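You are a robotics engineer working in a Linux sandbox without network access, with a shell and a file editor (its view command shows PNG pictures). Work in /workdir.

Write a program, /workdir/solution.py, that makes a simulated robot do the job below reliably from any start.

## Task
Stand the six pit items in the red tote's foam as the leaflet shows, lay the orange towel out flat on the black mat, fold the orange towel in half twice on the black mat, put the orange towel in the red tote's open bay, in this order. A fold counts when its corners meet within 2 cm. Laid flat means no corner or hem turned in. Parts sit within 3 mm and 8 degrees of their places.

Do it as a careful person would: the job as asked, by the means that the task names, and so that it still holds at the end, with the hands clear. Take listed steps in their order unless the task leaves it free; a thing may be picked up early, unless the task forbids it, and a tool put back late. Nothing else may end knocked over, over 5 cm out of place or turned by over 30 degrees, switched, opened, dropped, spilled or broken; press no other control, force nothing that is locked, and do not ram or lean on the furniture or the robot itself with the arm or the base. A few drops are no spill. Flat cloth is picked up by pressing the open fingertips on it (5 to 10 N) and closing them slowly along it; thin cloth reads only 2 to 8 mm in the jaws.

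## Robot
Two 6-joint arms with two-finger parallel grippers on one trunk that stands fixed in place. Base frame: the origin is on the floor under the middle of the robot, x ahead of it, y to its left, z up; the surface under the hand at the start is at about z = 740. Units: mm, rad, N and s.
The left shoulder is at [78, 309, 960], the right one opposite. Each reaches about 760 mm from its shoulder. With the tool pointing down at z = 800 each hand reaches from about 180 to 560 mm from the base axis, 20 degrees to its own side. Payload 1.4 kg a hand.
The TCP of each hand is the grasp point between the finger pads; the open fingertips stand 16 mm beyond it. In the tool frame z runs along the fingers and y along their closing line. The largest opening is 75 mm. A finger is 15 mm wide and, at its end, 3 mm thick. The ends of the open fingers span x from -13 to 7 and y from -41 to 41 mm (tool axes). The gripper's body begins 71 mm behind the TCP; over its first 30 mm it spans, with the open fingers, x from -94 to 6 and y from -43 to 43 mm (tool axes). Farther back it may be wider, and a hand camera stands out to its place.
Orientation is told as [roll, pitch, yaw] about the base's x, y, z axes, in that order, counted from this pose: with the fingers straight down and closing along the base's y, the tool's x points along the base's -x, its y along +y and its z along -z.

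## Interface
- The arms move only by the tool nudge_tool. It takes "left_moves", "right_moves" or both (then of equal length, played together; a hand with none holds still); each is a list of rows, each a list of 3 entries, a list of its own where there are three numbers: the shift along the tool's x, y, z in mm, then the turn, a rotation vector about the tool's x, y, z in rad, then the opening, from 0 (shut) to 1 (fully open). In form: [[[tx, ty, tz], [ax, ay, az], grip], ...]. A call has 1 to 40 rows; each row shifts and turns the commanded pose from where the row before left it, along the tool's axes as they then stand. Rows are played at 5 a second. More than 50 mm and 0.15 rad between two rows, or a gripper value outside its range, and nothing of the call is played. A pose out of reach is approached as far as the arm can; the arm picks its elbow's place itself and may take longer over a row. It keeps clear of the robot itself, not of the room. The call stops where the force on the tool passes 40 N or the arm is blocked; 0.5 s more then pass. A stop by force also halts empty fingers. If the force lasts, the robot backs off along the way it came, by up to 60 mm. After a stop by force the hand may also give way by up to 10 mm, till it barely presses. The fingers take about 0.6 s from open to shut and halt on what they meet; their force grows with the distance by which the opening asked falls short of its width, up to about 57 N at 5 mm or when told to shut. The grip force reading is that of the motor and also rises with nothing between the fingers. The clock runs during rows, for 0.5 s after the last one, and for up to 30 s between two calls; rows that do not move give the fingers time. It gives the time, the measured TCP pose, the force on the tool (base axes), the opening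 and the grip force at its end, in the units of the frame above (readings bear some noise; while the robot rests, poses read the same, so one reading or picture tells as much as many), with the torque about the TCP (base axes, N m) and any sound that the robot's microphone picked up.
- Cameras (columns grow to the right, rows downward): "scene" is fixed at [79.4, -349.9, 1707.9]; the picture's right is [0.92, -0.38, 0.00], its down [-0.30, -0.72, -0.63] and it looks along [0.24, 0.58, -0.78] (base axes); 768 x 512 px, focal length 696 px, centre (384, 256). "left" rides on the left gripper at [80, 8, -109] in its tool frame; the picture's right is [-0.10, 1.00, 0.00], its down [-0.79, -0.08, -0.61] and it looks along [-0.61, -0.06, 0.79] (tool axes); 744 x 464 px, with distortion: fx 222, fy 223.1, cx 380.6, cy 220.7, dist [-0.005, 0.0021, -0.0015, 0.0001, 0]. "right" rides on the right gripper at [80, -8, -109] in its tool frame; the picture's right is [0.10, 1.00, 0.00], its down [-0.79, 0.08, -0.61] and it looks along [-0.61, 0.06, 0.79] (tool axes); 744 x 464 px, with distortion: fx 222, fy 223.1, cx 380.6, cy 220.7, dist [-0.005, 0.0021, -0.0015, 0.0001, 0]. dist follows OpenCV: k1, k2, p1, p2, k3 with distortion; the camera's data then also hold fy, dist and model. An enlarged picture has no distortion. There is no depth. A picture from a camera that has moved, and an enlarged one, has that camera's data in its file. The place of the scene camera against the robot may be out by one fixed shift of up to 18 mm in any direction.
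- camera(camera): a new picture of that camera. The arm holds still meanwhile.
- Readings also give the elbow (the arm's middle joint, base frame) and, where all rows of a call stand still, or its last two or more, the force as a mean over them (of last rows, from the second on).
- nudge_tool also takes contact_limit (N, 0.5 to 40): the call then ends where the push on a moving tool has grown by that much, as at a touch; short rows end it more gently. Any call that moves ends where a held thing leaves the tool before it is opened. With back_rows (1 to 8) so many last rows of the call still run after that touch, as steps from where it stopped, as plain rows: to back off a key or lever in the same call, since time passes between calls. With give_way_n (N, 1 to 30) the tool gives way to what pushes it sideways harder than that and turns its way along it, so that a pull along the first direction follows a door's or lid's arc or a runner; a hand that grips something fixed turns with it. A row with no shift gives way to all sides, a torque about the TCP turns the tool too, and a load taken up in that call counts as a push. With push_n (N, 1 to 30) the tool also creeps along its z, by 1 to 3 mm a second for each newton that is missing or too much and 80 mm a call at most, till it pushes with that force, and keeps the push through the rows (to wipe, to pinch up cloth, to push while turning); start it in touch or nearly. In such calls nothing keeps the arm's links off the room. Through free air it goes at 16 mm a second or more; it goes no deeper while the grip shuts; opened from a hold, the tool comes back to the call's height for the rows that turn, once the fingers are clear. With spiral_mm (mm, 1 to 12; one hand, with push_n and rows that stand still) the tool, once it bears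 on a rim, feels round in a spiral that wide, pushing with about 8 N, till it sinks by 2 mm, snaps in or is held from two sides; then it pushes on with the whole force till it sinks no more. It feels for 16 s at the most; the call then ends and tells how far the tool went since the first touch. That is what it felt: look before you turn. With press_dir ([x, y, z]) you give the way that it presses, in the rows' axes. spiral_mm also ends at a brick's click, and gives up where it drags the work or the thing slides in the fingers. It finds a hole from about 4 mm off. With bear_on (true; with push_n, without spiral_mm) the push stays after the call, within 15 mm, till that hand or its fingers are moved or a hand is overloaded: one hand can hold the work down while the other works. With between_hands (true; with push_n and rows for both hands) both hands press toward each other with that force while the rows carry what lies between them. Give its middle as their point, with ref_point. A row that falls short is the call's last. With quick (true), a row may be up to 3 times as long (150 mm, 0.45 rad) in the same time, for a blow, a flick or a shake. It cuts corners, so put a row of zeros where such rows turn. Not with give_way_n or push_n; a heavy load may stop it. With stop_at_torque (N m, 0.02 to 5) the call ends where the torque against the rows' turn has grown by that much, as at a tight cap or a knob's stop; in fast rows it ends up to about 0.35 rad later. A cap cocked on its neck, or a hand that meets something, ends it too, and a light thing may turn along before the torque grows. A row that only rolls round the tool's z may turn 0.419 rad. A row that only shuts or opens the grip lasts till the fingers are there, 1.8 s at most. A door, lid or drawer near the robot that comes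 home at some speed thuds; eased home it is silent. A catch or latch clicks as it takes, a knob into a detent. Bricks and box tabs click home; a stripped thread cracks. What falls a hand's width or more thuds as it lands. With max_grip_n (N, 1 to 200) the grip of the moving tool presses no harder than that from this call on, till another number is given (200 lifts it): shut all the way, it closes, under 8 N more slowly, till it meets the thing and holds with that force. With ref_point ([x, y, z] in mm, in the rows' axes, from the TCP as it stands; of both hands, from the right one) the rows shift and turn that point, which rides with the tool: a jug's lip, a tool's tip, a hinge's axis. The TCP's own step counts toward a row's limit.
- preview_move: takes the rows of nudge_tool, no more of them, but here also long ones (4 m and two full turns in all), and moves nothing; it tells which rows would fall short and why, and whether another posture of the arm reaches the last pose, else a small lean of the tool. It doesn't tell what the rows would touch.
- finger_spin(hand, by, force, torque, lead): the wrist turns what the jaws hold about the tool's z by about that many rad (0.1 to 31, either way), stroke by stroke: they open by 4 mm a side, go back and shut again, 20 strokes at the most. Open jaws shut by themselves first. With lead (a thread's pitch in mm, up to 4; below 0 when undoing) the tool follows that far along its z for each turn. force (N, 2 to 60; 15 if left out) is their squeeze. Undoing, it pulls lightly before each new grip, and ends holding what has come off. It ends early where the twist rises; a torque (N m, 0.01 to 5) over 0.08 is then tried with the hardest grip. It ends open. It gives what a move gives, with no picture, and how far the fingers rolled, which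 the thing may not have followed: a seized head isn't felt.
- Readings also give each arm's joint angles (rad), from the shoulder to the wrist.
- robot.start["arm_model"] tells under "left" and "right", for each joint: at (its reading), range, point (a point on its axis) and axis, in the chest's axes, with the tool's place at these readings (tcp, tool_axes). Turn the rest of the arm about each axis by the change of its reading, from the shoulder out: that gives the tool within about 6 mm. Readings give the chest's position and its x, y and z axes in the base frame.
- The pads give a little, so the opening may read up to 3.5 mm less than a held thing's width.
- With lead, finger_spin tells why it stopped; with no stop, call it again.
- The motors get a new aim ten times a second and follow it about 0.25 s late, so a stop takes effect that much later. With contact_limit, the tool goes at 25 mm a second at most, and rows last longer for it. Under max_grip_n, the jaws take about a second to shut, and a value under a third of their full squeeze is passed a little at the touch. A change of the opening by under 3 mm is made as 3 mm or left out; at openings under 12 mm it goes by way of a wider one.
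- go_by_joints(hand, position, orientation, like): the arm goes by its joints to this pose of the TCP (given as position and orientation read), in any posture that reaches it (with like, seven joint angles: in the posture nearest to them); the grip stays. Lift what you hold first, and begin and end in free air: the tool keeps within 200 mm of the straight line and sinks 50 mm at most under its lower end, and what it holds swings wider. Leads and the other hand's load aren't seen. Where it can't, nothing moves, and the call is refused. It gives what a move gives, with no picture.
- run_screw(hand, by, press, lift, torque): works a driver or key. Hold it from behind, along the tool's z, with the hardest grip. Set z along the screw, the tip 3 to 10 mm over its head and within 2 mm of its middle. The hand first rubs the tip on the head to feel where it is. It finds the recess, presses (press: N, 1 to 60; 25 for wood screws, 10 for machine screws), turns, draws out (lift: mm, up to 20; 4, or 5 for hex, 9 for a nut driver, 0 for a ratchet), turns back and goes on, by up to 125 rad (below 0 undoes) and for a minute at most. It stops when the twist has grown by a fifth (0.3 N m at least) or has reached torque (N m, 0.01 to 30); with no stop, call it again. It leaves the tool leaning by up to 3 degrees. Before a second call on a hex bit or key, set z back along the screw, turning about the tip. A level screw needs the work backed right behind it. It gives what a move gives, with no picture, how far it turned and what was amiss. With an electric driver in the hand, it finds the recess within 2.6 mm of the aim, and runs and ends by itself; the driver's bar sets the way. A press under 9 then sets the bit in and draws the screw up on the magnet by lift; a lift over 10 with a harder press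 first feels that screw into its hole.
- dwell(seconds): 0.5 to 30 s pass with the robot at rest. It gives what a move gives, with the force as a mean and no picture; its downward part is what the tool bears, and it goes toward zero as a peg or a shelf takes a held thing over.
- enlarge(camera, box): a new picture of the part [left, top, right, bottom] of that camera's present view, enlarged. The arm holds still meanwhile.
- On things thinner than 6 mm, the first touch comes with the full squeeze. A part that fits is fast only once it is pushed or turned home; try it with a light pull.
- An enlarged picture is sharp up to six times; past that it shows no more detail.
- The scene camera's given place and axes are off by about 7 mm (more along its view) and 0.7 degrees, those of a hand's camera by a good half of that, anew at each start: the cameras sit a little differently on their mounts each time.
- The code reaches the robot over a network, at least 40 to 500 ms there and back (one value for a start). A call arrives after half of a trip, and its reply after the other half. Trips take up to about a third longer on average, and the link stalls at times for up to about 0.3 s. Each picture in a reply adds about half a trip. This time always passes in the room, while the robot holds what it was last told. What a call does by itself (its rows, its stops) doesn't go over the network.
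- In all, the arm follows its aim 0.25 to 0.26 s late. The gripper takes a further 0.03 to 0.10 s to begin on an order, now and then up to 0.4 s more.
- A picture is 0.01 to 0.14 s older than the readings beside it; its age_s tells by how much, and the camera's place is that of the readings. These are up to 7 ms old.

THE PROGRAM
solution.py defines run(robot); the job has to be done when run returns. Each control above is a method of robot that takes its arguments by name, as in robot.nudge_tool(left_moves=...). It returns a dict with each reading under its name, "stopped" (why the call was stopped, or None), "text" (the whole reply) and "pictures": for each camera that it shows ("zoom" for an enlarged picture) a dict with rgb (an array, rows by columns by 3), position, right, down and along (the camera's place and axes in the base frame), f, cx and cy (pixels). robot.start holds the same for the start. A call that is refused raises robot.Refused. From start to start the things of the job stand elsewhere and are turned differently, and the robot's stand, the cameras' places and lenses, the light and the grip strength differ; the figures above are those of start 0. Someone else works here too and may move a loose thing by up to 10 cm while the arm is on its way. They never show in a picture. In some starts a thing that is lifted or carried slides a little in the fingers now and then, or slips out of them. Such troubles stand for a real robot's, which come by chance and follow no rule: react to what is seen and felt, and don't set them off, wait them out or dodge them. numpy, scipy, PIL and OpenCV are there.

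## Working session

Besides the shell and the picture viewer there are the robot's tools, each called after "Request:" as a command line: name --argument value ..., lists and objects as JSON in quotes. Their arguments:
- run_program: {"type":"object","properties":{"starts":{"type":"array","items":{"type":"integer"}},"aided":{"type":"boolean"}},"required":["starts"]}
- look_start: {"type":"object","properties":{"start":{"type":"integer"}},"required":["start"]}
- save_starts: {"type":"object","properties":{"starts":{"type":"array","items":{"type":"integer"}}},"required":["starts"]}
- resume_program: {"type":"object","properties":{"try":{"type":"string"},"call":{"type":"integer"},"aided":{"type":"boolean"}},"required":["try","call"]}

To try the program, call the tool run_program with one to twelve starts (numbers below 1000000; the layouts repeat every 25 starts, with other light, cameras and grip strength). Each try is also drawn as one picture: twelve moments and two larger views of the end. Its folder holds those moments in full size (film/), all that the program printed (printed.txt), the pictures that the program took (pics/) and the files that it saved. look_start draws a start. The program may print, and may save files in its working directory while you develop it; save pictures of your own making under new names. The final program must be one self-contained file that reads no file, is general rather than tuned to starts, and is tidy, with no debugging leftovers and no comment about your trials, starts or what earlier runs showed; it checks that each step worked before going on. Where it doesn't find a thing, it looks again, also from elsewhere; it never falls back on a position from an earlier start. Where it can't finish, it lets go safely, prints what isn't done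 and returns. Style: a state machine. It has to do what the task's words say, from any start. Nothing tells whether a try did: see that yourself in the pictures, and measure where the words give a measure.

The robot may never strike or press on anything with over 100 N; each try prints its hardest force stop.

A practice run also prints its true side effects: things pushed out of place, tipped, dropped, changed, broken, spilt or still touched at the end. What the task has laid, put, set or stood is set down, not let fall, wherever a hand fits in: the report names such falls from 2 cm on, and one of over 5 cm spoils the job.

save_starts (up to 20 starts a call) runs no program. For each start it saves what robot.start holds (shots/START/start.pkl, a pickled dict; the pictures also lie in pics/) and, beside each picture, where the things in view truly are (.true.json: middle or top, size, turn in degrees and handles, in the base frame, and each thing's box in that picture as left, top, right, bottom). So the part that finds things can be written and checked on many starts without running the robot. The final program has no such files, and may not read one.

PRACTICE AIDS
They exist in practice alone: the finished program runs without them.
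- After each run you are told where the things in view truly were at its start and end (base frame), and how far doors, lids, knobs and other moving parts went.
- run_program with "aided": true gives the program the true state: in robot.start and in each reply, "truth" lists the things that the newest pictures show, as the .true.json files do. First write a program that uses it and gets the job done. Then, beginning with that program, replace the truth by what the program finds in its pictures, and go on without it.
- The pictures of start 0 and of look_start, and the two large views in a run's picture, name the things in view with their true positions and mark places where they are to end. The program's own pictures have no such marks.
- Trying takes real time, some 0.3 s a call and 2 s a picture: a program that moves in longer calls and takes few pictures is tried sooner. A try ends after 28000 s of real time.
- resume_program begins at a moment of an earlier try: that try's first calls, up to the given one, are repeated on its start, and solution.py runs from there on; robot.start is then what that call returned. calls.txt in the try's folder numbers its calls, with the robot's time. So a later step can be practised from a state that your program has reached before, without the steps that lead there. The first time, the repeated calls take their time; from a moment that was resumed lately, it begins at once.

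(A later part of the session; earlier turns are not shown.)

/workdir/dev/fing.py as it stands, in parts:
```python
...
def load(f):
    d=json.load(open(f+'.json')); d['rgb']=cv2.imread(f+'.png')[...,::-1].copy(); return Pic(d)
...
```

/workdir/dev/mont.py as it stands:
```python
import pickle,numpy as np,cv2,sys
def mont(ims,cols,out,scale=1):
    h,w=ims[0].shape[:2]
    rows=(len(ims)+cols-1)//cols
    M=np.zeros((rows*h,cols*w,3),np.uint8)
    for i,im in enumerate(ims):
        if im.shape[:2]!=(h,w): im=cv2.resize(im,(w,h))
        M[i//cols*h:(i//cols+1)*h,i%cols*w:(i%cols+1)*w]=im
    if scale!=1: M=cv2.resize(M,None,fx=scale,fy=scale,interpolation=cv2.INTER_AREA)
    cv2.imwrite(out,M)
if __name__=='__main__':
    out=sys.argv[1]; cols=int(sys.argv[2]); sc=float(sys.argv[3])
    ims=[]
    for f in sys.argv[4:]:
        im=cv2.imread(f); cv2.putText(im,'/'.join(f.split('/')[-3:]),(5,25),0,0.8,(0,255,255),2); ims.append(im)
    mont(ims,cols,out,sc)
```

```bash
cd /workdir; sed -n '/^class Packer/,$p' src/40_items.py
```

```text
class Packer:
    """States that stand the six items in the foam; each state gives the next one."""

    def __init__(self, rig):
        self.rig = rig
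        self.poses = {}
        self.item = self.transfer = self.tote_home = None
        self.cramped, self.drawn_out = list(ITEMS.values()), False
        self.setbacks = Counter()
        self.chance = np.random.default_rng(0)

    def undone(self):
        return [f"stand the {name} in the foam" for name in ITEMS if name not in self.rig.filled]

    def begin(self):
        rig = self.rig
        pictures = [rig.look(camera, MAT_CORNERS, margin=8) for camera in ("scene",) + HANDS]
        self.tote_home = rig.calibration.tote
        self.survey(pictures, 0.5)
        heap = towel_heap(pictures)
        if heap is not None:
            rig.blocks["towel"] = heap
        return self.choose

    def choose(self):
        waiting = [item for name, item in ITEMS.items() if name not in self.rig.filled and self.setbacks[name] < 12]
        if not waiting:
            return self.finish
        for self.item in waiting:
            if self.item.name not in self.poses:
                return self.search
        swept = self.swept_by_tote()
        in_the_way = [item for item in waiting
                      if swept is not None and swept.across(carry(self.poses[item.name], item.points)).min() < 0]
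        if swept is not None and not in_the_way:
            return self.draw_tote_out
        self.item = (in_the_way or waiting)[0]
        self.transfer = self.plan(swept)
        return self.hover

    def search(self):
        rig, item = self.rig, self.item
        if self.setbacks[item.name]:
            self.check_seat(self.view_pocket(rig.pocket(item)), item)
            if item.name in self.poses:
                return self.choose
        for hand, target in rig.lookouts():
            rig.go(hand, rig.viewpoint(hand, target, 300), opening=FULL_OPENING)
            rig.look(hand)
            picture = rig.look(hand, target + at_height(ring(8) * 190, 0.0))
            self.survey([picture], 0.6)
            sure, frame = find_item(picture, item, rig.calibration.tote, tipped=True)
            if sure > 0.3 and self.examine(hand, item, frame):
                return self.choose
        self.setbacks[item.name] += 5
        raise StepFailed(f"the {item.name} is nowhere to be seen")

    def hover(self):
        rig, item, transfer = self.rig, self.item, self.transfer
        tool = transfer.start @ transfer.grasp
        tool[2, 3] = carry(transfer.start, item.points)[:, 2].max() + FINGERTIP + 20
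        rig.go(transfer.hand, tool, opening=FULL_OPENING)
        self.survey([rig.look(transfer.hand)], 0.68)
        if not self.examine(transfer.hand, item, self.poses[item.name]):
            raise StepFailed(f"the {item.name} is not where it was seen")
        self.note(item, like_turn(item, self.poses[item.name], transfer.start))
        if length(carry(self.poses[item.name] - transfer.start, item.points)).max() < 7 and item.name not in rig.filled:
            return self.pick
        self.setbacks[item.name] += 0.4
        return self.choose

    def pick(self):
        rig, item, transfer, hand = self.rig, self.item, self.transfer, self.transfer.hand
        tool = self.poses[item.name] @ transfer.grasp
        rig.grip(hand, transfer.width + PICK_PLAY)
        rig.settle(hand, shifted(tool, (rig.tool(hand)[2, 3] - tool[2, 3] - 10) * UP), within=3.5, tries=3)
        if rig.lower(hand, tool):
            raise StepFailed(f"the fingers met something on their way down to the {item.name}")
        rig.settle(hand, tool, within=1.3, tries=3)
        rig.grip(hand, transfer.width - 1, rows=3, max_grip_n=ITEM_GRIP_N)
        rig.grip(hand, 0)
        if not -4.5 < rig.width(hand) - transfer.width < 2.5:
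            raise StepFailed(f"the fingers did not close on the {item.name}")
        grasp = inverse(self.poses[item.name]) @ rig.tool(hand)
        across = carry(inverse(grasp), item.points)[:, 1]
        self.forget(item)
        self.hold(grasp @ pose([0, (across.min() + across.max()) / 2, 0]))
        rig.lift(hand, 25)
        return self.carry_over

    def carry_over(self):
        """Takes the item over its place, and again if that turns out to be elsewhere or is not made out."""
        rig, hand = self.rig, self.transfer.hand
        for _ in range(3):
            self.check_hold()
            goal = self.end_tool(32 if self.transfer.into_pocket else 18)
            rig.make_way(hand, goal)
            rig.glide(hand, goal)
            if not self.look_in_hand() and self.transfer.into_pocket:
                rig.look("scene")
                rig.lift(hand, 40)
                rig.look(hand)
            elif length((self.end_tool() - goal)[:2, 3]) < 12:
                break
        return self.insert if self.transfer.into_pocket else self.set_down

    def insert(self):
        rig, hand = self.rig, self.transfer.hand
        depth = FOAM_TOP - POCKET_FLOOR
        for attempt in range(5):
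            if rig.pose_costs(hand, self.end_tool(4)[None], rig.width(hand))[0] >= NEVER:
                raise StepFailed(f"the {self.item.name} sits badly in the fingers")
            rig.settle(hand, self.end_tool(depth + 7), within=1.5)
            self.look_in_hand()
            rig.settle(hand, self.end_tool(depth + 2), within=0.6)
            rig.shift(hand, -24 * UP, speed=3, contact_limit=8)
            if self.height_left() > 3.5:
                rig.shift(hand, -20 * UP, speed=3, contact_limit=6)
            if self.height_left() > 3.5 and attempt >= 2:
                rig.play({hand: [rig.aim[hand]] * 2}, push_n=8, spiral_mm=4, press_dir=(-rig.tool(hand)[2, :3]).tolist())
            self.check_hold()
            if self.height_left() < (7 if attempt >= 2 else 3.5):
                return self.release
            rig.lift(hand, 22)
            rig.calibration.loosen("tote", [1, 1, 0.005])
        raise StepFailed(f"the {self.item.name} does not go into its pocket")

    def set_down(self):
        self.rig.settle(self.transfer.hand, self.end_tool(6), within=2, tries=3)
        self.rig.shift(self.transfer.hand, -14 * UP, speed=3, contact_limit=6)
        return self.release

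    def release(self):
        rig, item, transfer, hand = self.rig, self.item, self.transfer, self.transfer.hand
        plays = [play for play in (24, 16, 12) if rig.clearance(hand, rig.joints(hand), ("table", "foam", "rim"),
                                                                transfer.width + play) > 2]
        rig.grip(hand, transfer.width + max(plays, default=RELEASE_PLAY), rows=3)
        rig.load[hand] = None
        rig.lift(hand, item.height + 15)
        rig.calibration.loosen("tote", [0.7, 0.7, 0.004])
        self.note(item, transfer.end)
        if transfer.into_pocket:
            rig.filled.add(item.name)
        self.survey([rig.look(hand)], 0.68, but=item)
        if transfer.into_pocket and not self.check_seat(hand, item):
            raise StepFailed(f"the {item.name} is not seated")
        self.setbacks[item.name] += 0.6
        return self.choose

    def draw_tote_out(self):
        self.drag_tote(shifted(self.tote_home, self.tote_shift()), lift=6)
        self.cramped, self.drawn_out = [], True
        return self.choose

    def finish(self):
        rig = self.rig
        hand = self.view_pocket(rig.calibration.tote @ flat_pose(*FOAM_MIDDLE, 0, FOAM_TOP))
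        seated = [self.check_seat(hand, ITEMS[name]) for name in sorted(rig.filled)]
        return self.slide_tote_back if all(seated) else self.choose

    def slide_tote_back(self):
        shift = (self.rig.calibration.tote - self.tote_home)[:3, 3]
        if self.drawn_out and length(shift) > 45 and self.setbacks["tote"] < 3:
            self.setbacks["tote"] += 1
            self.drag_tote(shifted(self.tote_home, [TOTE_ROOM_X, TOTE_ROOM_Y / 2, 0]), lift=0)
        return None

    def recover(self):
        """Sets down what is still held, lets go and rises."""
        rig = self.rig
        if self.item is not None:
            self.setbacks[self.item.name] += 1
        for hand in HANDS:
            if rig.holds(hand) and self.transfer.into_pocket:
                return self.put_aside
            rig.let_go(hand)
        return self.choose if self.tote_home is not None else self.begin

    def put_aside(self):
        rig, transfer = self.rig, self.transfer
        transfer.into_pocket = False
        rig.lift(transfer.hand, 20)
        frames = self.relay_poses(replace(self.item, symmetry=1), False)
        costs = rig.pose_costs(transfer.hand, frames @ transfer.grasp, transfer.width + PICK_PLAY)
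        transfer.end = frames[(costs + frames[:, 1, 3] / 500).argmin()]
        return self.carry_over

    def note(self, item, frame):
        self.poses[item.name] = frame
        self.rig.blocks[item.name] = block_of(item, frame)

    def forget(self, item):
        self.poses.pop(item.name, None)
        self.rig.blocks.pop(item.name, None)
        self.rig.filled.discard(item.name)

    def survey(self, pictures, least, but=None):
        """Notes the waiting items that the pictures show in a new place."""
        for name, item in ITEMS.items():
            if name not in self.rig.filled and item is not but:
                sure, frame = max((find_item(picture, item, self.rig.calibration.tote) for picture in pictures),
                                  key=lambda match: match[0])
                if sure > least and (name not in self.poses or self.rig.blocks[name].across(frame[:3, 3]) > 0):
                    self.note(item, frame)

    def examine(self, hand, item, frame):
        """Finds the item anew in an enlarged picture of its place; tells whether it is there."""
        if length((frame - self.rig.pocket(item))[:2, 3]) < 20 and carry(frame, item.points)[:, 2].min() < FOAM_TOP - 4:
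            self.check_seat(hand, item)
            return item.name in self.poses
        picture = self.rig.look(hand, carry(frame, item.points), margin=25)
        sure, found = find_item(picture, item, self.rig.calibration.tote, tipped=True, expected=frame)
        self.forget(item)
        if sure > 0.45 or sure > 0.35 and length((found - frame)[:3, 3]) < 6:
            self.note(item, found)
        return item.name in self.poses

    def view_pocket(self, pocket):
        rig, hand = self.rig, self.rig.nearest_hand(pocket[:3, 3])
        rig.go(hand, rig.viewpoint(hand, pocket[:3, 3], self.chance.uniform(200, 280)), opening=FULL_OPENING)
        rig.look(hand)
        return hand

    def check_seat(self, hand, item):
        """Whether the item stands upright and fully down in its pocket, as far as it is in sight. If it leans there,
        its pose is noted, so that it is taken anew."""
        rig = self.rig
        picture = rig.look(hand, carry(rig.pocket(item), item.points), margin=25)
        seat = rig.pocket(item)
        for other in map(ITEMS.get, rig.filled):
            if length(rig.pocket(other)[:2, 3] - picture.eye[:2]) < length(seat[:2, 3] - picture.eye[:2]):
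                picture.hide_hull(carry(rig.pocket(other), other.points), 1)
        sunk = item.sunk(seat)
        pale = item.hues and (item.hues[0] - 10, item.hues[1], item.hues[2] / 2)
        coloured = not pale or match_colour(picture, likeness(picture, pale), sunk, seat, 2)[0] > 0.06
        hidden = picture.shows(picture.project(carry(seat, sunk.points))).mean() < 0.4
        frame, upright = fit_item(picture, sunk, seat, np.diag(np.square([0.02, 0.02, 0.02, 0.6, 0.6, 1.5])))
        fit, least = upright, max(1.2 * upright.share, 0.75)
        for guess in leaning_poses(item, seat) if least < 1 and not hidden else ():
            trial_frame, trial = fit_item(picture, item.sunk(guess), guess, np.diag(np.square([0.12, 0.12, 0.05, 2.5, 2.5, 2.5])))
            if trial.share > max(least, fit.share) and trial.matched > max(1.15 * upright.matched, 30):
                frame, fit = trial_frame, trial
        down = length((frame - seat) @ [0, 0, item.height / 2, 1]) < 4.4 and frame[2, 2] > np.cos(np.radians(11))
        seated = coloured and fit.share > 0.45 and down or hidden and item.name in rig.filled
        self.forget(item)
        if seated:
            self.note(item, seat)
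            rig.filled.add(item.name)
        elif fit is not upright:
            self.note(item, frame)
        return seated

    def grasp_costs(self, hand, frames, play):
        """For each pose of the item and kind of grasp: what it costs, and with which like turn."""
        grasps, widths, extra = grasps_of(self.item)
        tools = frames[:, None, None] @ grasps
        costs = np.zeros(tools.shape[:-2]) + extra
        for width in set(widths):
            costs[..., widths == width] += self.rig.pose_costs(hand, tools[:, :, widths == width], width + play,
                                                               (self.item.name,))
        return costs.min(1), costs.argmin(1)

    def relay_poses(self, item, tipped, barred=None):
        """Poses on free parts of the mat where the item can be set down and taken anew."""
        spots = at_height(np.array(list(itertools.product(np.arange(-135, 136, 30), np.arange(-200, 201, 40)))), 10.0)
        room = self.rig.distance(spots, (item.name, "table"))
        if barred is not None:
            room = np.minimum(room, barred.across(spots))
        frames = []
        for rest, span in item.resting_poses(tipped):
            free = spots[room >= min(length(carry(rest, item.points)[:, :2]).max() + 15, room.max())]
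            for spot in self.chance.permutation(free)[:10 if tipped else 24]:
                frames += [flat_pose(*spot[:2], yaw) @ rest for yaw in np.arange(0, span - 0.1, np.pi / 6)]
        return np.array(frames)

    def plan(self, barred):
        """The first transfer of the cheapest chain that ends in the pocket, or else off the barred area."""
        item, start = self.item, self.poses[self.item.name]
        grasps, widths, _ = grasps_of(item)
        stops = [(start[None], PICK_PLAY), (self.rig.pocket(item)[None], RELEASE_PLAY)]
        for enough in (2.5, NEVER / 2):
            frames = np.concatenate([part for part, _ in stops])
            costs, turns = np.stack([np.concatenate([self.grasp_costs(hand, *stop) for stop in stops], 1)
                                     for hand in HANDS], 2)
            costs += min(0.3 * int(self.setbacks[item.name]), 1.5) * self.chance.random(costs.shape)
            costs[1] += 2 * np.arccos(-grasps[0, :, 2, 2]) ** 2
            to_go = np.where(np.arange(len(frames)) == 1, 0.0, NEVER)
            for _ in range(3):
                to_go[2:] = (costs[2:] + (costs + to_go[:, None, None]).min(0)).min((1, 2)) + 1.0
            if barred is not None:
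                to_go[1], to_go[2:] = NEVER, length(frames[2:, :3, 3] - start[:3, 3]) / 300
            total = costs[0] + costs + to_go[:, None, None]
            end, hand, kind = np.unravel_index(total.argmin(), total.shape)
            if total.min() < enough:
                taken, put = (grasps[int(turns[i, hand, kind]), kind] for i in (0, end))
                return Transfer(HANDS[hand], taken, widths[kind], start, frames[end] @ put @ inverse(taken), end == 1)
            stops.append((self.relay_poses(item, start[2, 2] < 0.9, barred), PICK_PLAY))
        if self.rig.obstacles()["trunk"].across(carry(self.rig.pocket(item), item.points)).min() < 10:
            self.cramped = [item]
        if self.setbacks[item.name] >= 2:
            del self.poses[item.name]
        raise StepFailed(f"no grasp takes the {item.name} to its pocket")

    def hold(self, grasp):
        self.transfer.grasp = grasp
        self.rig.load[self.transfer.hand] = carry(inverse(grasp), self.item.points[::4])

    def check_hold(self):
        if self.rig.width(self.transfer.hand) < self.transfer.width - 8:
            raise StepFailed(f"the {self.item.name} slipped")

    def look_in_hand(self):
        """Measures how the item sits between the fingers; tells whether the camera also made out where it is."""
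        rig, item, hand = self.rig, self.item, self.transfer.hand
        self.check_hold()
        locked = rig.look(hand).locked
        points = carry(rig.tool(hand) @ inverse(self.transfer.grasp), item.points[item.points[:, 2] < 53])
        picture = rig.look(hand, np.vstack([points, points - 15 * UP]), margin=22)
        tool = rig.tool(hand)
        axes = np.kron(np.eye(2), tool[:3, :3])

        def refit(frame, slid):
            doubt = [0.012, 0.05 * slid, 0.012, 2 * slid, 0.7, 2 * slid]
            return fit_item(picture, item, frame, axes @ np.diag(np.square(doubt)) @ axes.T)

        believed = tool @ inverse(self.transfer.grasp)
        (frame, fit), (slid_frame, slid_fit) = refit(believed, 1), refit(refit(believed, 4)[0], 1)
        if slid_fit.matched > 1.1 * fit.matched and slid_fit.share > fit.share:
            frame, fit = slid_frame, slid_fit
        if fit.share > 0.4:
            self.hold(inverse(frame) @ tool)
        return locked or picture.locked

    def end_tool(self, above=0.0):
        end = self.transfer.end
        if self.transfer.into_pocket:
            end = like_turn(self.item, self.rig.pocket(self.item), end)
        return shifted(end @ self.transfer.grasp, above * UP)

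    def height_left(self):
        return (self.rig.tool(self.transfer.hand) - self.end_tool())[2, 3]

    def tote_shift(self):
        """The least shift of the tote that brings the cramped pockets out from under the robot's shoulder plate."""
        shifts = np.array([(0, 0, 0)] + [(TOTE_ROOM_X, y, 0) for y in range(-30, 160, 2)], float)
        points = np.vstack([carry(self.tote_home @ flat_pose(*item.middle, 0), item.points) for item in self.cramped])
        room = self.rig.obstacles()["trunk"].across(points + shifts[:, None]).min(1)
        return shifts[np.argmax(np.minimum(room, 10) - 0.02 * length(shifts) - 8 * (length(shifts) > 45))]

    def swept_by_tote(self):
        """The area that has to be free for drawing the tote out; None if it can stay where it is."""
        if not self.cramped or not (self.drawn_out or self.tote_shift().any()):
            return None
        return Block(shifted(self.tote_home, self.tote_shift()), tuple(TOTE_HALF + 18), RIM_TOP)

    def drag_tote(self, goal, lift):
        """Slides the tote to a pose by a grip on its rim, which is lifted a little to get it onto the mat."""
        rig = self.rig
        grasps = np.array([pose([x, TOTE_HALF[1] - 1.5, RIM_TOP], tool_turn(azimuth, lean))
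                           for x in range(-30, 100, 15) for azimuth in (0, np.pi) for lean in (-0.25, 0, 0.25, 0.5)])
        costs = np.array([rig.pose_costs(hand, np.array([rig.calibration.tote, goal])[:, None] @ grasps, 26, ("rim",))
                          for hand in HANDS]).sum(1) + abs(grasps[:, 0, 3] + 15) / 100
        side, best = np.unravel_index(costs.argmin(), costs.shape)
        if costs.min() >= NEVER:
            raise StepFailed("no hand reaches the tote's rim")
        hand = HANDS[side]
        rig.go(hand, shifted(rig.calibration.tote @ grasps[best], 40 * UP), opening=26)
        rig.look(hand)
        tool = rig.calibration.tote @ grasps[best]
        rig.settle(hand, shifted(tool, 28 * UP), within=3, tries=3)
        if rig.lower(hand, tool):
            raise StepFailed("the fingers met something on their way down to the rim")
        rig.settle(hand, tool, within=1.5, tries=3)
        rig.grip(hand, 0, rows=3, max_grip_n=ITEM_GRIP_N)
        grasp = inverse(rig.calibration.tote) @ rig.tool(hand)
        rig.shift(hand, 2.7 * lift * UP, speed=6)
        for height in (lift, 0):
            blocked = rig.lower(hand, shifted(goal @ grasp, height * UP), limit=20)
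            if not blocked:
                rig.settle(hand, shifted(goal @ grasp, height * UP), within=2.5, tries=1)
            tote = rig.tool(hand) @ inverse(grasp)
            rig.calibration.move_tote([*tote[:2, 3], heading(tote[:, 0])])
            rig.look(hand)
            grasp = inverse(shifted(rig.calibration.tote, tote[2, 3] * UP)) @ rig.tool(hand)
            if blocked:
                break
        rig.let_go(hand)
        rig.calibration.loosen("tote", [3, 3, 0.02])
        rig.look(hand)
        if length((rig.calibration.tote - goal)[:2, 3]) > 9:
            raise StepFailed("the tote did not follow")
```

```bash
cd /workdir/dev; grep -n "def wt" -A10 off.py | head -24; python3 - <<'EOF'
import pickle,glob
d=pickle.load(open(glob.glob('/workdir/runs/091_start212/p364*')[0],'rb')); print(str(d['truth'])[:900])
EOF
grep -E "STATE|Setback|check_seat" ../runs/091_start212/log.txt | grep -n -E "tube|finish|Setback: the yel" | cut -c1-220 | head -40
```

```text
5:def wt(T,name):
6-    m=T['black mat']; W=inverse(flat_pose(m['top'][0],m['top'][1],np.radians(m['yaw']+90),742.)); t=T[name]
7-    if 'own_corners' in t: return carry(W,np.array(t['own_corners']))
8-    c=carry(W,np.array([t['centre']]))[0]; return flat_pose(c[0],c[1],np.radians(t['yaw']-m['yaw']-90),t['foot_top_z'][0]-742)
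9-class FakeRobot:
10-    Refused=ValueError
11-    def __init__(s,d): s.start=d
12-def start(s):
13-    import os
14-    fn=f'/tmp/st{s}.pkl'
15-    d=pickle.load(open(f'/workdir/shots/{s}/start.pkl','rb')); T={}
{'yellow oil bottle': {'name': 'yellow oil bottle', 'centre': [408.0, -134.0, 793.0], 'size': [26.0, 26.0, 78.0], 'yaw': -94.0, 'tilt': 0, 'foot_top_z': [754.0, 832.0]}, 'blue cleaner bottle': {'name': 'blue cleaner bottle', 'centre': [409.0, -184.0, 790.0], 'size': [21.0, 21.0, 72.0], 'yaw': -18.0, 'tilt': 0, 'foot_top_z': [754.0, 826.0]}, 'clear wheel tube': {'name': 'clear wheel tube', 'centre': [402.0, -246.0, 780.0], 'size': [32.0, 32.0, 48.0], 'yaw': -126.0, 'tilt': 62, 'foot_top_z': [754.0, 805.0]}, 'green battery tin': {'name': 'green battery tin', 'centre': [409.0, -305.0, 771.0], 'size': [56.0, 32.0, 34.0], 'yaw': 90.0, 'tilt': 0, 'foot_top_z': [754.0, 788.0]}, 'purple step gauge': {'name': 'purple step gauge', 'centre': [451.0, -191.0, 768.0], 'size': [80.0, 14.0, 29.0], 'yaw': -90.0, 'tilt': 0, 'foot_top_z': [754.0, 783.0]}, 'pink grease pot': {'name': 'pink grease pot', 'cen
86:Setback: the yellow oil bottle is not seated.
99:STATE hover clear wheel tube (array([  12., -160.,   24.]), -122.0, 0) call 184 real 437
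100:STATE pick clear wheel tube (array([  12., -160.,   24.]), -122.0, 0) call 187 real 446
101:STATE carry_over clear wheel tube (array([  11., -160.,   57.]), -122.0, 0) call 197 real 458
102:STATE insert clear wheel tube (array([-125., -400.,   89.]), -137.0, 0) call 200 real 468
103:STATE release clear wheel tube (array([-126., -398.,   36.]), -138.0, 1) call 210 real 482
104:     check_seat clear wheel tube 44 0.7 [-0.28 -0.11 -0.01] [ 0.25 -0.19  0.28] mid [-126.47 -399.1    36.28] tilt 0.3 (array([-126., -398.,   36.]), -138.0, 0)
105:     check_seat clear wheel tube 24 0.24 [-14.79   4.39   0.06] [-1.9   1.4   3.01] mid [-128.64 -400.48   42.22] tilt 4.33 (array([-126., -398.,   36.]), -138.0, 0)
106:     check_seat clear wheel tube 50 0.48 [-10.87  -9.22  -0.6 ] [-1.85  1.92  1.28] mid [-126.48 -399.09   40.49] tilt 1.04 (array([-126., -398.,   36.]), -138.0, 0)
107:     check_seat clear wheel tube 57 0.53 [-2.35 -7.32  1.81] [-0.52  0.51 -5.22] mid [-124.28 -398.4    33.99] tilt 7.44 (array([-126., -398.,   36.]), -138.0, 0)
108:     check_seat clear wheel tube 57 0.54 [ 7.95 -3.12 -0.09] [ 0.24 -1.41 -5.17] mid [-124.37 -398.23   34.04] tilt 7.35 (array([-126., -398.,   36.]), -138.0, 0)
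109:     check_seat clear wheel tube 44 0.42 [8.37 6.39 0.24] [ 0.53 -4.8  -2.6 ] mid [-126.18 -400.74   36.62] tilt 8.69 (array([-126., -398.,   36.]), -138.0, 0)
110:     check_seat clear wheel tube 32 0.32 [ 2.42 14.58 -1.  ] [ 0.87 -4.59 -1.19] mid [-127.95 -401.39   38.02] tilt 8.98 (array([-126., -398.,   36.]), -138.0, 0)
111:     check_seat clear wheel tube 65 0.65 [-0.09 14.88  0.95] [ 2.44 -0.3  -2.4 ] mid [-127.25 -399.2    36.82] tilt 0.56 (array([-126., -398.,   36.]), -138.0, 0)
112:     check_seat clear wheel tube 63 0.63 [-10.37  11.66  -1.53] [ 0.56  1.41 -1.67] mid [-128.27 -399.59   37.54] tilt 1.42 (array([-126., -398.,   36.]), -138.0, 0)
113:     check_seat clear wheel tube 27 0.25 [-7.36 -1.56  0.3 ] [-1.98 -2.7   2.46] mid [-128.73 -407.88   43.28] tilt 24.2 (array([-126., -398.,   36.]), -138.0, 0)
114:     check_seat clear wheel tube 26 0.25 [ 9.99  9.65 -1.78] [ 1.31 -4.75 -0.89] mid [-120.99 -408.11   39.93] tilt 45.4 (array([-126., -398.,   36.]), -138.0, 0)
115:     check_seat clear wheel tube 22 0.22 [-9.09 11.13  1.68] [ 0.2  -0.93 -0.73] mid [-120.25 -399.85   40.1 ] tilt 43.58 (array([-126., -398.,   36.]), -138.0, 0)
116:     check_seat clear wheel tube 24 0.24 [-5.42  5.43 -0.51] [-0.42 -1.63  2.32] mid [-122.69 -396.12   43.15] tilt 39.19 (array([-126., -398.,   36.]), -138.0, 0)
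117:     check_seat clear wheel tube 31 0.3 [-9.88  5.45 -1.77] [-2.9   3.68  2.17] mid [-129.61 -388.95   43.  ] tilt 41.78 (array([-126., -398.,   36.]), -138.0, 0)
118:     check_seat clear wheel tube 25 0.23 [ 0.83  3.94 -0.45] [-0.57  1.98  2.05] mid [-131.72 -392.48   42.88] tilt 28.23 (array([-126., -398.,   36.]), -138.0, 0)
119:     check_seat clear wheel tube 27 0.28 [ 6.89 17.02 -0.4 ] [-0.89 -2.24  2.75] mid [-133.88 -401.13   43.58] tilt 15.82 (array([-126., -398.,   36.]), -138.0, 0)
120:     check_seat clear wheel tube 20 0.22 [-19.73  -0.52  -0.78] [-1.47  3.18 -0.92] mid [-132.64 -400.14   39.91] tilt 22.68 (array([-126., -398.,   36.]), -138.0, 0)
121:     check_seat clear wheel tube 25 0.25 [-2.51 -6.14 -0.87] [-1.06 -4.38 -6.59] mid [-127.81 -412.31   33.27] tilt 46.57 (array([-126., -398.,   36.]), -138.0, 0)
122:     check_seat clear wheel tube 25 0.24 [ 1.16 -1.81 -0.43] [ 0.88 -1.75 -1.57] mid [-119.49 -407.06   38.29] tilt 48.29 (array([-126., -398.,   36.]), -138.0, 0)
123:     check_seat clear wheel tube 37 0.36 [ -1.15 -11.85  -0.91] [-1.88 -0.93 -1.4 ] mid [-119.59 -399.86   38.46] tilt 36.85 (array([-126., -398.,   36.]), -138.0, 0)
124:     check_seat clear wheel tube 26 0.27 [1.69 5.85 0.24] [ 2.94 -1.07 -2.87] mid [-117.39 -393.62   36.99] tilt 51.85 (array([-126., -398.,   36.]), -138.0, 0)
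125:     check_seat clear wheel tube 26 0.25 [0.79 7.19 0.9 ] [-0.12  1.35 -0.46] mid [-126.81 -388.54   39.4 ] tilt 48.28 (array([-126., -398.,   36.]), -138.0, 0)
126:     check_seat clear wheel tube 26 0.23 [ 4.68 -1.24  1.47] [-5.9   2.38 -2.93] mid [-138.98 -390.13   36.93] tilt 46.46 (array([-126., -398.,   36.]), -138.0, 0)
127:     check_seat clear wheel tube 20 0.23 [ 2.82  5.62 -0.79] [-6.14 -1.09 -3.59] mid [-141.88 -399.97   36.27] tilt 43.12 (array([-126., -398.,   36.]), -138.0, 0)
128:     check_seat clear wheel tube 25 0.26 [-0.74 -8.54 -1.54] [-5.69 -5.04 -1.92] mid [-138.81 -410.31   37.94] tilt 54.61 (array([-126., -398.,   36.]), -138.0, 0)
129:STATE choose clear wheel tube (array([-126., -398.,   36.]), -138.0, 0) call 214 real 490
130:STATE finish clear wheel tube (array([-126., -398.,   36.]), -138.0, 0) call 214 real 490
132:     check_seat clear wheel tube 49 1.0 [ 0.01  0.36 -0.25] [0.26 0.08 0.95] mid [-126.58 -398.78   36.95] tilt 0.36 (array([-126., -398.,   36.]), -138.0, 0)
185:STATE slide_tote_back clear wheel tube (array([-126., -398.,   36.]), -138.0, 0) call 222 real 508
```

```bash
cd /workdir; wc -l src/*.py; cat src/55_folding.py
```

```text
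    20 src/00_head.py
   181 src/10_arm.py
   179 src/20_picture.py
   306 src/25_station.py
   487 src/30_rig.py
   231 src/35_finding.py
   445 src/40_items.py
   488 src/45_cloth.py
   283 src/50_towel.py
   238 src/55_folding.py
    63 src/90_main.py
  2921 total
# ---------------------------------------------------------------- folding the towel and stowing it

LAY_UNDER = ((-50, 280), (80, 135), (150, 80), (135, 90))
BRING_DOWN = ((13, 45), (3, 26))
PRE_SHEAR, TUG = 1.5, 9.0      # the upper layer goes leftward, as the second fold pushes it out at the right end
CORNERS_MEET = 18.5
HEM_PINCH, HEM_LANDING = np.array([(19.0, -45.0), (-47.5, -46.0)])      # from a corner, along and across the towel
LEAN_THROW = np.array([20.0, 11.0])      # how much farther the end lands as the fingers point along and across the towel
ARC = ((15, 50, 0), (60, 110, 0), (130, 145, -0.2), (200, 125, -0.4))
LAND = ((55, 70), (25, 48), (0, 35))
DRAGGED = 14.0      # how far the lower half follows the end that is lifted
PINCH_TILT, LANDING_TILT = 0.175, -0.44
ROLL_OUT = ((1, 0, 12), (3, 0, 24), (6, 0, 36), (12, 0, 45), (22, 2, 45), (32, 10, 45), (35, 30, 45), (30, 65, 45))
BACK_OUT = ((3, 3, 18), (6, 6, 26), (9, 9, 34), (12, 12, 42), (0, 14, 42), (-12, 22, 42), (-20, 50, 42), (-20, 80, 42))
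RIDGE_OPENING, RIDGE_WIDTH, RIDGE_TILT, SCOOP_TILT = 55.0, 6.3, 0.78, 1.05


class Folder:
    """States that fold the flat towel twice and put it in the bay. For the first fold it is lifted by its near hem,
    the far hem is laid down under it, and the held corners are brought back onto that. For the second, one end is
    pinched against a finger that stands on the mat, and carried over."""

    def __init__(self, rig):
        self.rig, self.cloth = rig, ClothHands(rig)
        self.spreader = Spreader(rig, self.cloth, self.take_hem)
        self.begin = self.spreader.begin
        self.spread = self.place = self.toward = self.inset = self.hand = self.grip = self.mates = self.mate = None
        self.stack = self.lower_corners = None
        self.folds, self.refolds, self.least_ridge = 0, 0, RIDGE_WIDTH
        self.done = False

    def undone(self):
        steps = ["lay the towel flat", "fold the towel", "fold the towel again", "put the towel in the bay"]
        return steps[self.spreader.done + self.folds + self.done:]

    @property
    def layers(self):
        return 2 ** self.folds

    def take_hem(self):
        spread, self.folds = self.spreader.spread, 0
        right, left = (spread.corner_like(corner, 20) for corner in spread.box_corners(0.0)[:2])
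        self.cloth.pinch_edge({"left": left, "right": right})
        return self.lay_under

    def lay_under(self):
        """Lays the lower half down away from the robot, as well in line with the bay as the hands reach."""
        span = LONG_SIDE - sum(abs(self.cloth.flap(hand)[1]) for hand in HANDS) - 4
        lines = Edge.grid(np.arange(-165.0, -34, 5), np.arange(-25.0, 26, 5), [0])
        ends = np.array([lines.mark(hand, LONG_SIDE + 20) for hand in HANDS])
        cramped = np.maximum(170 - self.rig.obstacles()["trunk"].across(ends).min(0), 0)
        costs = (self.spreader.burden(lines.marks(span, *LAY_UNDER, (0, 0))) + abs(lines.middle - [-80, 0]).sum(1) / 150
                 + np.sum((off_mat(ends) / 12) ** 2, 0) + (cramped / 50) ** 2)
        self.cloth.lay(lines[costs.argmin()].marks(span, *LAY_UNDER), BRISK)
        self.inset = (LONG_SIDE - 4 - self.cloth.span()) / 2
        return self.find_mates

    def over_mate(self, hand, mate, short, z):
        """Where the fingertips are when their corner is so far short of a lower one, with the hem just not taut.
        A corner that is let go creeps the way that the fingers point."""
        creep = 6 * self.cloth.wanted[hand][0, 2] + 2.5 * SIDE[hand]
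        return at_height(mate.place + [short - creep - self.cloth.flap(hand)[0], PRE_SHEAR - SIDE[hand] * self.inset], z)

    def find_mates(self):
        """Brings the held corners back step by step, till each hand's camera has had the lower corner in view."""
        rig, cloth = self.rig, self.cloth
        self.mates, ways = {}, {}
        for step in range(8):
            for hand in HANDS:
                place = cloth.wanted[hand][:2, 3] + [cloth.flap(hand)[0] - 75, SIDE[hand] * self.inset - PRE_SHEAR]
                place[0] = max([place[0]] + [mate.place[0] - 12 * step for mate in self.mates.values()])
                guess = self.mates.get(hand) or Corner(place, -SIDE[hand] * np.pi / 4)
                mate = Spread([rig.look(hand)]).corner_like(guess, 30 if hand in self.mates else 70)
                ways[hand] = [np.maximum(self.over_mate(hand, mate, 40, 62.0), [*FOR_PINCHING[0], 0])]
                if mate is not guess:
                    self.mates[hand] = mate
            cloth.sweep(ways, CAREFUL)
            if len(self.mates) == 2:
                return self.bring_down
        raise StepFailed("the lower corners are not in sight")

    def bring_down(self):
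        """Brings the held corners down on the lower ones, which are looked at anew on the way. The left hand lets go
        last, when it has drawn the slack out of the hem."""
        rig, cloth = self.rig, self.cloth
        for short, z in BRING_DOWN:
            self.mates = {hand: Spread([rig.look(hand)]).corner_like(mate, 30) for hand, mate in self.mates.items()}
            last = cloth.sweep({hand: [self.over_mate(hand, mate, short, z)] for hand, mate in self.mates.items()}, CAREFUL)
        rig.settle("right", last["right"] @ FROM_TIPS, within=3, tries=1)
        cloth.release("right")
        last = cloth.sweep({"left": [cloth.wanted["left"][:3, 3] + [0, TUG, 0]]}, CAREFUL)
        rig.settle("left", last["left"] @ FROM_TIPS, within=2, tries=2)
        cloth.release("left")
        self.place, self.folds = sum(mate.place for mate in self.mates.values()) / 2 + [SHORT_SIDE / 4, 0], 1
        return self.check_folds

    def hem_corners(self):
        """The middles of the corners that lie on each other, at the right and the left end of the hems."""
        return [replace(corner, place=self.spread.outer_corners(corner).mean(0), blunt=0.0)
                for corner in self.spread.box_corners(self.toward)[1::2]]

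    def corner_gap(self, corner):
        """How far apart the four corners lie: the lower two as they were seen before the others came down on them."""
        places = np.vstack([self.lower_corners, self.spread.top_corner(corner).place, self.spread.outer_corners(corner)[0]])
        return length(places[:, None] - places).max()

    def check_folds(self):
        """Checks the outline, and after the second fold the corners too."""
        self.spread = self.cloth.survey(self.place, self.layers)
        self.place, self.toward, _ = self.spread.box(np.pi / 2)
        corner = self.spread.box_corners(self.toward)[3]
        gap = 0 if self.lower_corners is None else self.corner_gap(corner)
        self.lower_corners = None
        if self.spread.is_neat(self.folds) and gap < CORNERS_MEET + self.refolds:
            return self.take_ridge if self.folds == 2 else self.take_end
        self.stack, self.refolds, self.folds = (corner, self.layers), self.refolds + self.folds - 1, 0
        raise StepFailed("the corners of the fold do not meet")

    def choose_hand(self, frames, opening):
        """Takes the hand for which the way through the frames is easier over the first, and looks at the towel again."""
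        grips = {hand: self.cloth.choose_grip(hand, np.array(frames), opening) for hand in HANDS}
        self.hand = min(HANDS, key=lambda hand: grips[hand][1])
        self.grip = grips[self.hand][0]
        self.rig.rest(OTHER[self.hand])
        self.cloth.hover(self.hand, frames[0] @ self.grip, opening)
        self.spread = self.spread.confirmed_by(self.rig.look(self.hand))
        return self.hand

    def end_frame(self, through, ahead, z, tilt):
        """A frame by the towel's end that is nearer to the tote, on the line along the towel through a place."""
        along, beside = axes(self.toward) @ (self.spread.rim - through).T
        end = np.percentile(along[abs(beside) < 18], 15)
        return tilted(at_height(through + (end + ahead) * bearing(self.toward), z), self.toward, tilt)

    def take_end(self):
        cloth = self.cloth
        corner, mate = self.hem_corners()
        self.mate = replace(mate, place=mate.place - DRAGGED * bearing(self.toward))
        through, landing = [corner.place, self.mate.place] + [HEM_PINCH, HEM_LANDING] @ axes(self.toward)
        hand = self.choose_hand([self.end_frame(through, HEM_PINCH[0], 0, PINCH_TILT),
                                 tilted(at_height(landing, 35), self.toward, LANDING_TILT)], PINCH_OPENING)
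        through = self.hem_corners()[0].place + HEM_PINCH @ axes(self.toward)
        if not cloth.pinch_at(hand, self.end_frame(through, HEM_PINCH[0], 0, PINCH_TILT) @ self.grip):
            raise StepFailed("the fingers did not get the towel's end")
        if self.rig.width(hand) < TWO_LAYERS:
            cloth.sweep({hand: [at_height(cloth.wanted[hand][:2, 3], 18)]}, CAREFUL)
            cloth.slip_off({hand: self.toward + np.pi}, SMOOTH_OUT)
            raise StepFailed("the fingers got only the upper layer")
        return self.carry_over

    def carry_over(self):
        """Brings the held end down on the other one, which is looked at anew on the way, and lets it roll out."""
        rig, cloth, hand = self.rig, self.cloth, self.hand
        ahead, z, tilt = np.transpose(ARC)
        places = at_height(cloth.tips(hand)[:2] + ahead[:, None] * bearing(self.toward), z)
        cloth.steer({hand: tilted(places, self.toward, tilt) @ self.grip})
        for short, z in LAND:
            lower_corners = Spread([rig.look(hand)], self.layers).outer_corners(self.mate)
            self.mate = replace(self.mate, place=lower_corners.mean(0))
            short += LEAN_THROW @ axes(self.toward) @ rig.tool(hand)[:2, 2]
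            place = at_height(self.mate.place + (HEM_LANDING - [short, 0]) @ axes(self.toward), z)
            last = cloth.steer({hand: [tilted(place, self.toward, LANDING_TILT) @ self.grip]}, CAREFUL)
        rig.settle(hand, last[hand] @ FROM_TIPS, within=2, tries=2)
        cloth.slip_off({hand: self.toward}, ROLL_OUT)
        self.place, self.folds, self.lower_corners = self.mate.place - [95, 65] @ axes(self.toward), 2, lower_corners
        return self.check_folds

    def way_to_bay(self):
        """Frames that draw the package by its ridge over the rim and to the far end of the bay."""
        bay = self.rig.calibration.tote @ flat_pose(*BAY_MIDDLE, np.pi / 2)
        return bay @ tilted([(240, 0, 40), (180, 0, 62), (60, 0, 62), (-30, 0, 50), (-90, 0, 30), (-90, 0, 16)], 0.0, RIDGE_TILT)

    def ridge_frame(self):
        """Where the open fingertips are when the lower one lies under the bulge of the second fold."""
        return self.end_frame(self.place, *RIDGE_OPENING / 2 * bearing(SCOOP_TILT), SCOOP_TILT)

    def slide_under(self, goal, back):
        """Slides the lower finger along the mat to a pose; if it jams on the mat, it comes in more steeply."""
        rig, hand = self.rig, self.hand
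        rig.lower(hand, shifted(goal @ FROM_TIPS, back - 2 * UP))
        start = rig.aim[hand]
        end = shifted(start, (-1.6 * back - 7 * UP) @ rig.calibration.base[:3, :3])
        for rise in (0, 18, 30):
            if rise:
                rig.play({hand: between(rig.aim[hand], shifted(start, rise * UP), 8)})
            rig.play({hand: between(rig.aim[hand], end, 5)}, contact_limit=18)
            if (goal[:3, 3] - self.cloth.tips(hand)) @ back > 0:
                break

    def take_ridge(self):
        """Gets one finger under the ridge and closes the other down on it."""
        rig, cloth = self.rig, self.cloth
        hand = self.choose_hand([self.ridge_frame(), *self.way_to_bay()[1::2]], RIDGE_OPENING)
        goal, back = self.ridge_frame() @ self.grip, at_height(-22 * bearing(self.toward), 0.0)
        cloth.poise(hand, shifted(goal, back), RIDGE_OPENING)
        self.slide_under(goal, back)
        to_lower_finger = -np.sign(goal[2, 1]) * goal[:3, 1] @ rig.calibration.base[:3, :3]
        for _ in range(3):
            openings = np.interp(np.arange(12), (0, 9), (rig.width(hand), 0))
            way = shifted(rig.aim[hand], 0.43 * np.outer(openings[0] - openings[:-1], to_lower_finger))
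            if not rig.play({hand: way}, {hand: openings[1:]}):
                break
        if rig.width(hand) < self.least_ridge:
            self.least_ridge -= 2
            cloth.take_hold(hand, goal)
            cloth.slip_off({hand: self.toward}, BACK_OUT)
            raise StepFailed("the fingers got too little of the folded towel")
        rig.shift(hand, back + 48 * UP, speed=12)
        cloth.take_hold(hand, goal)
        return self.draw_into_bay

    def draw_into_bay(self):
        self.cloth.steer({self.hand: self.way_to_bay()[:2] @ self.grip})
        self.rig.look(self.hand)
        frames = self.way_to_bay()
        self.cloth.steer({self.hand: frames[2:] @ self.grip})
        toward = heading(frames[-1, :3, 0])
        self.cloth.slip_off({self.hand: toward}, BACK_OUT)
        self.place = frames[-1, :2, 3] + 75 * bearing(toward)
        return self.check_bay

    def check_bay(self):
        rig = self.rig
        rig.blocks.pop("towel", None)
        self.spread = self.cloth.survey(self.place, self.layers)
        rim = carry(inverse(rig.calibration.tote), at_height(self.spread.rim, 0.0))[:, :2]
        if (abs(rim - BAY_MIDDLE) > BAY_HALF + 5).any():
            raise StepFailed("the towel is not all in the bay")
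        self.done = True
        return None

    def start_over(self):
        stack, self.stack = self.stack, None
        return self.spreader.unfold(*stack)

    def recover(self):
        state = self.spreader.recover()
        return self.check_folds if self.folds else self.start_over if self.stack else state
```

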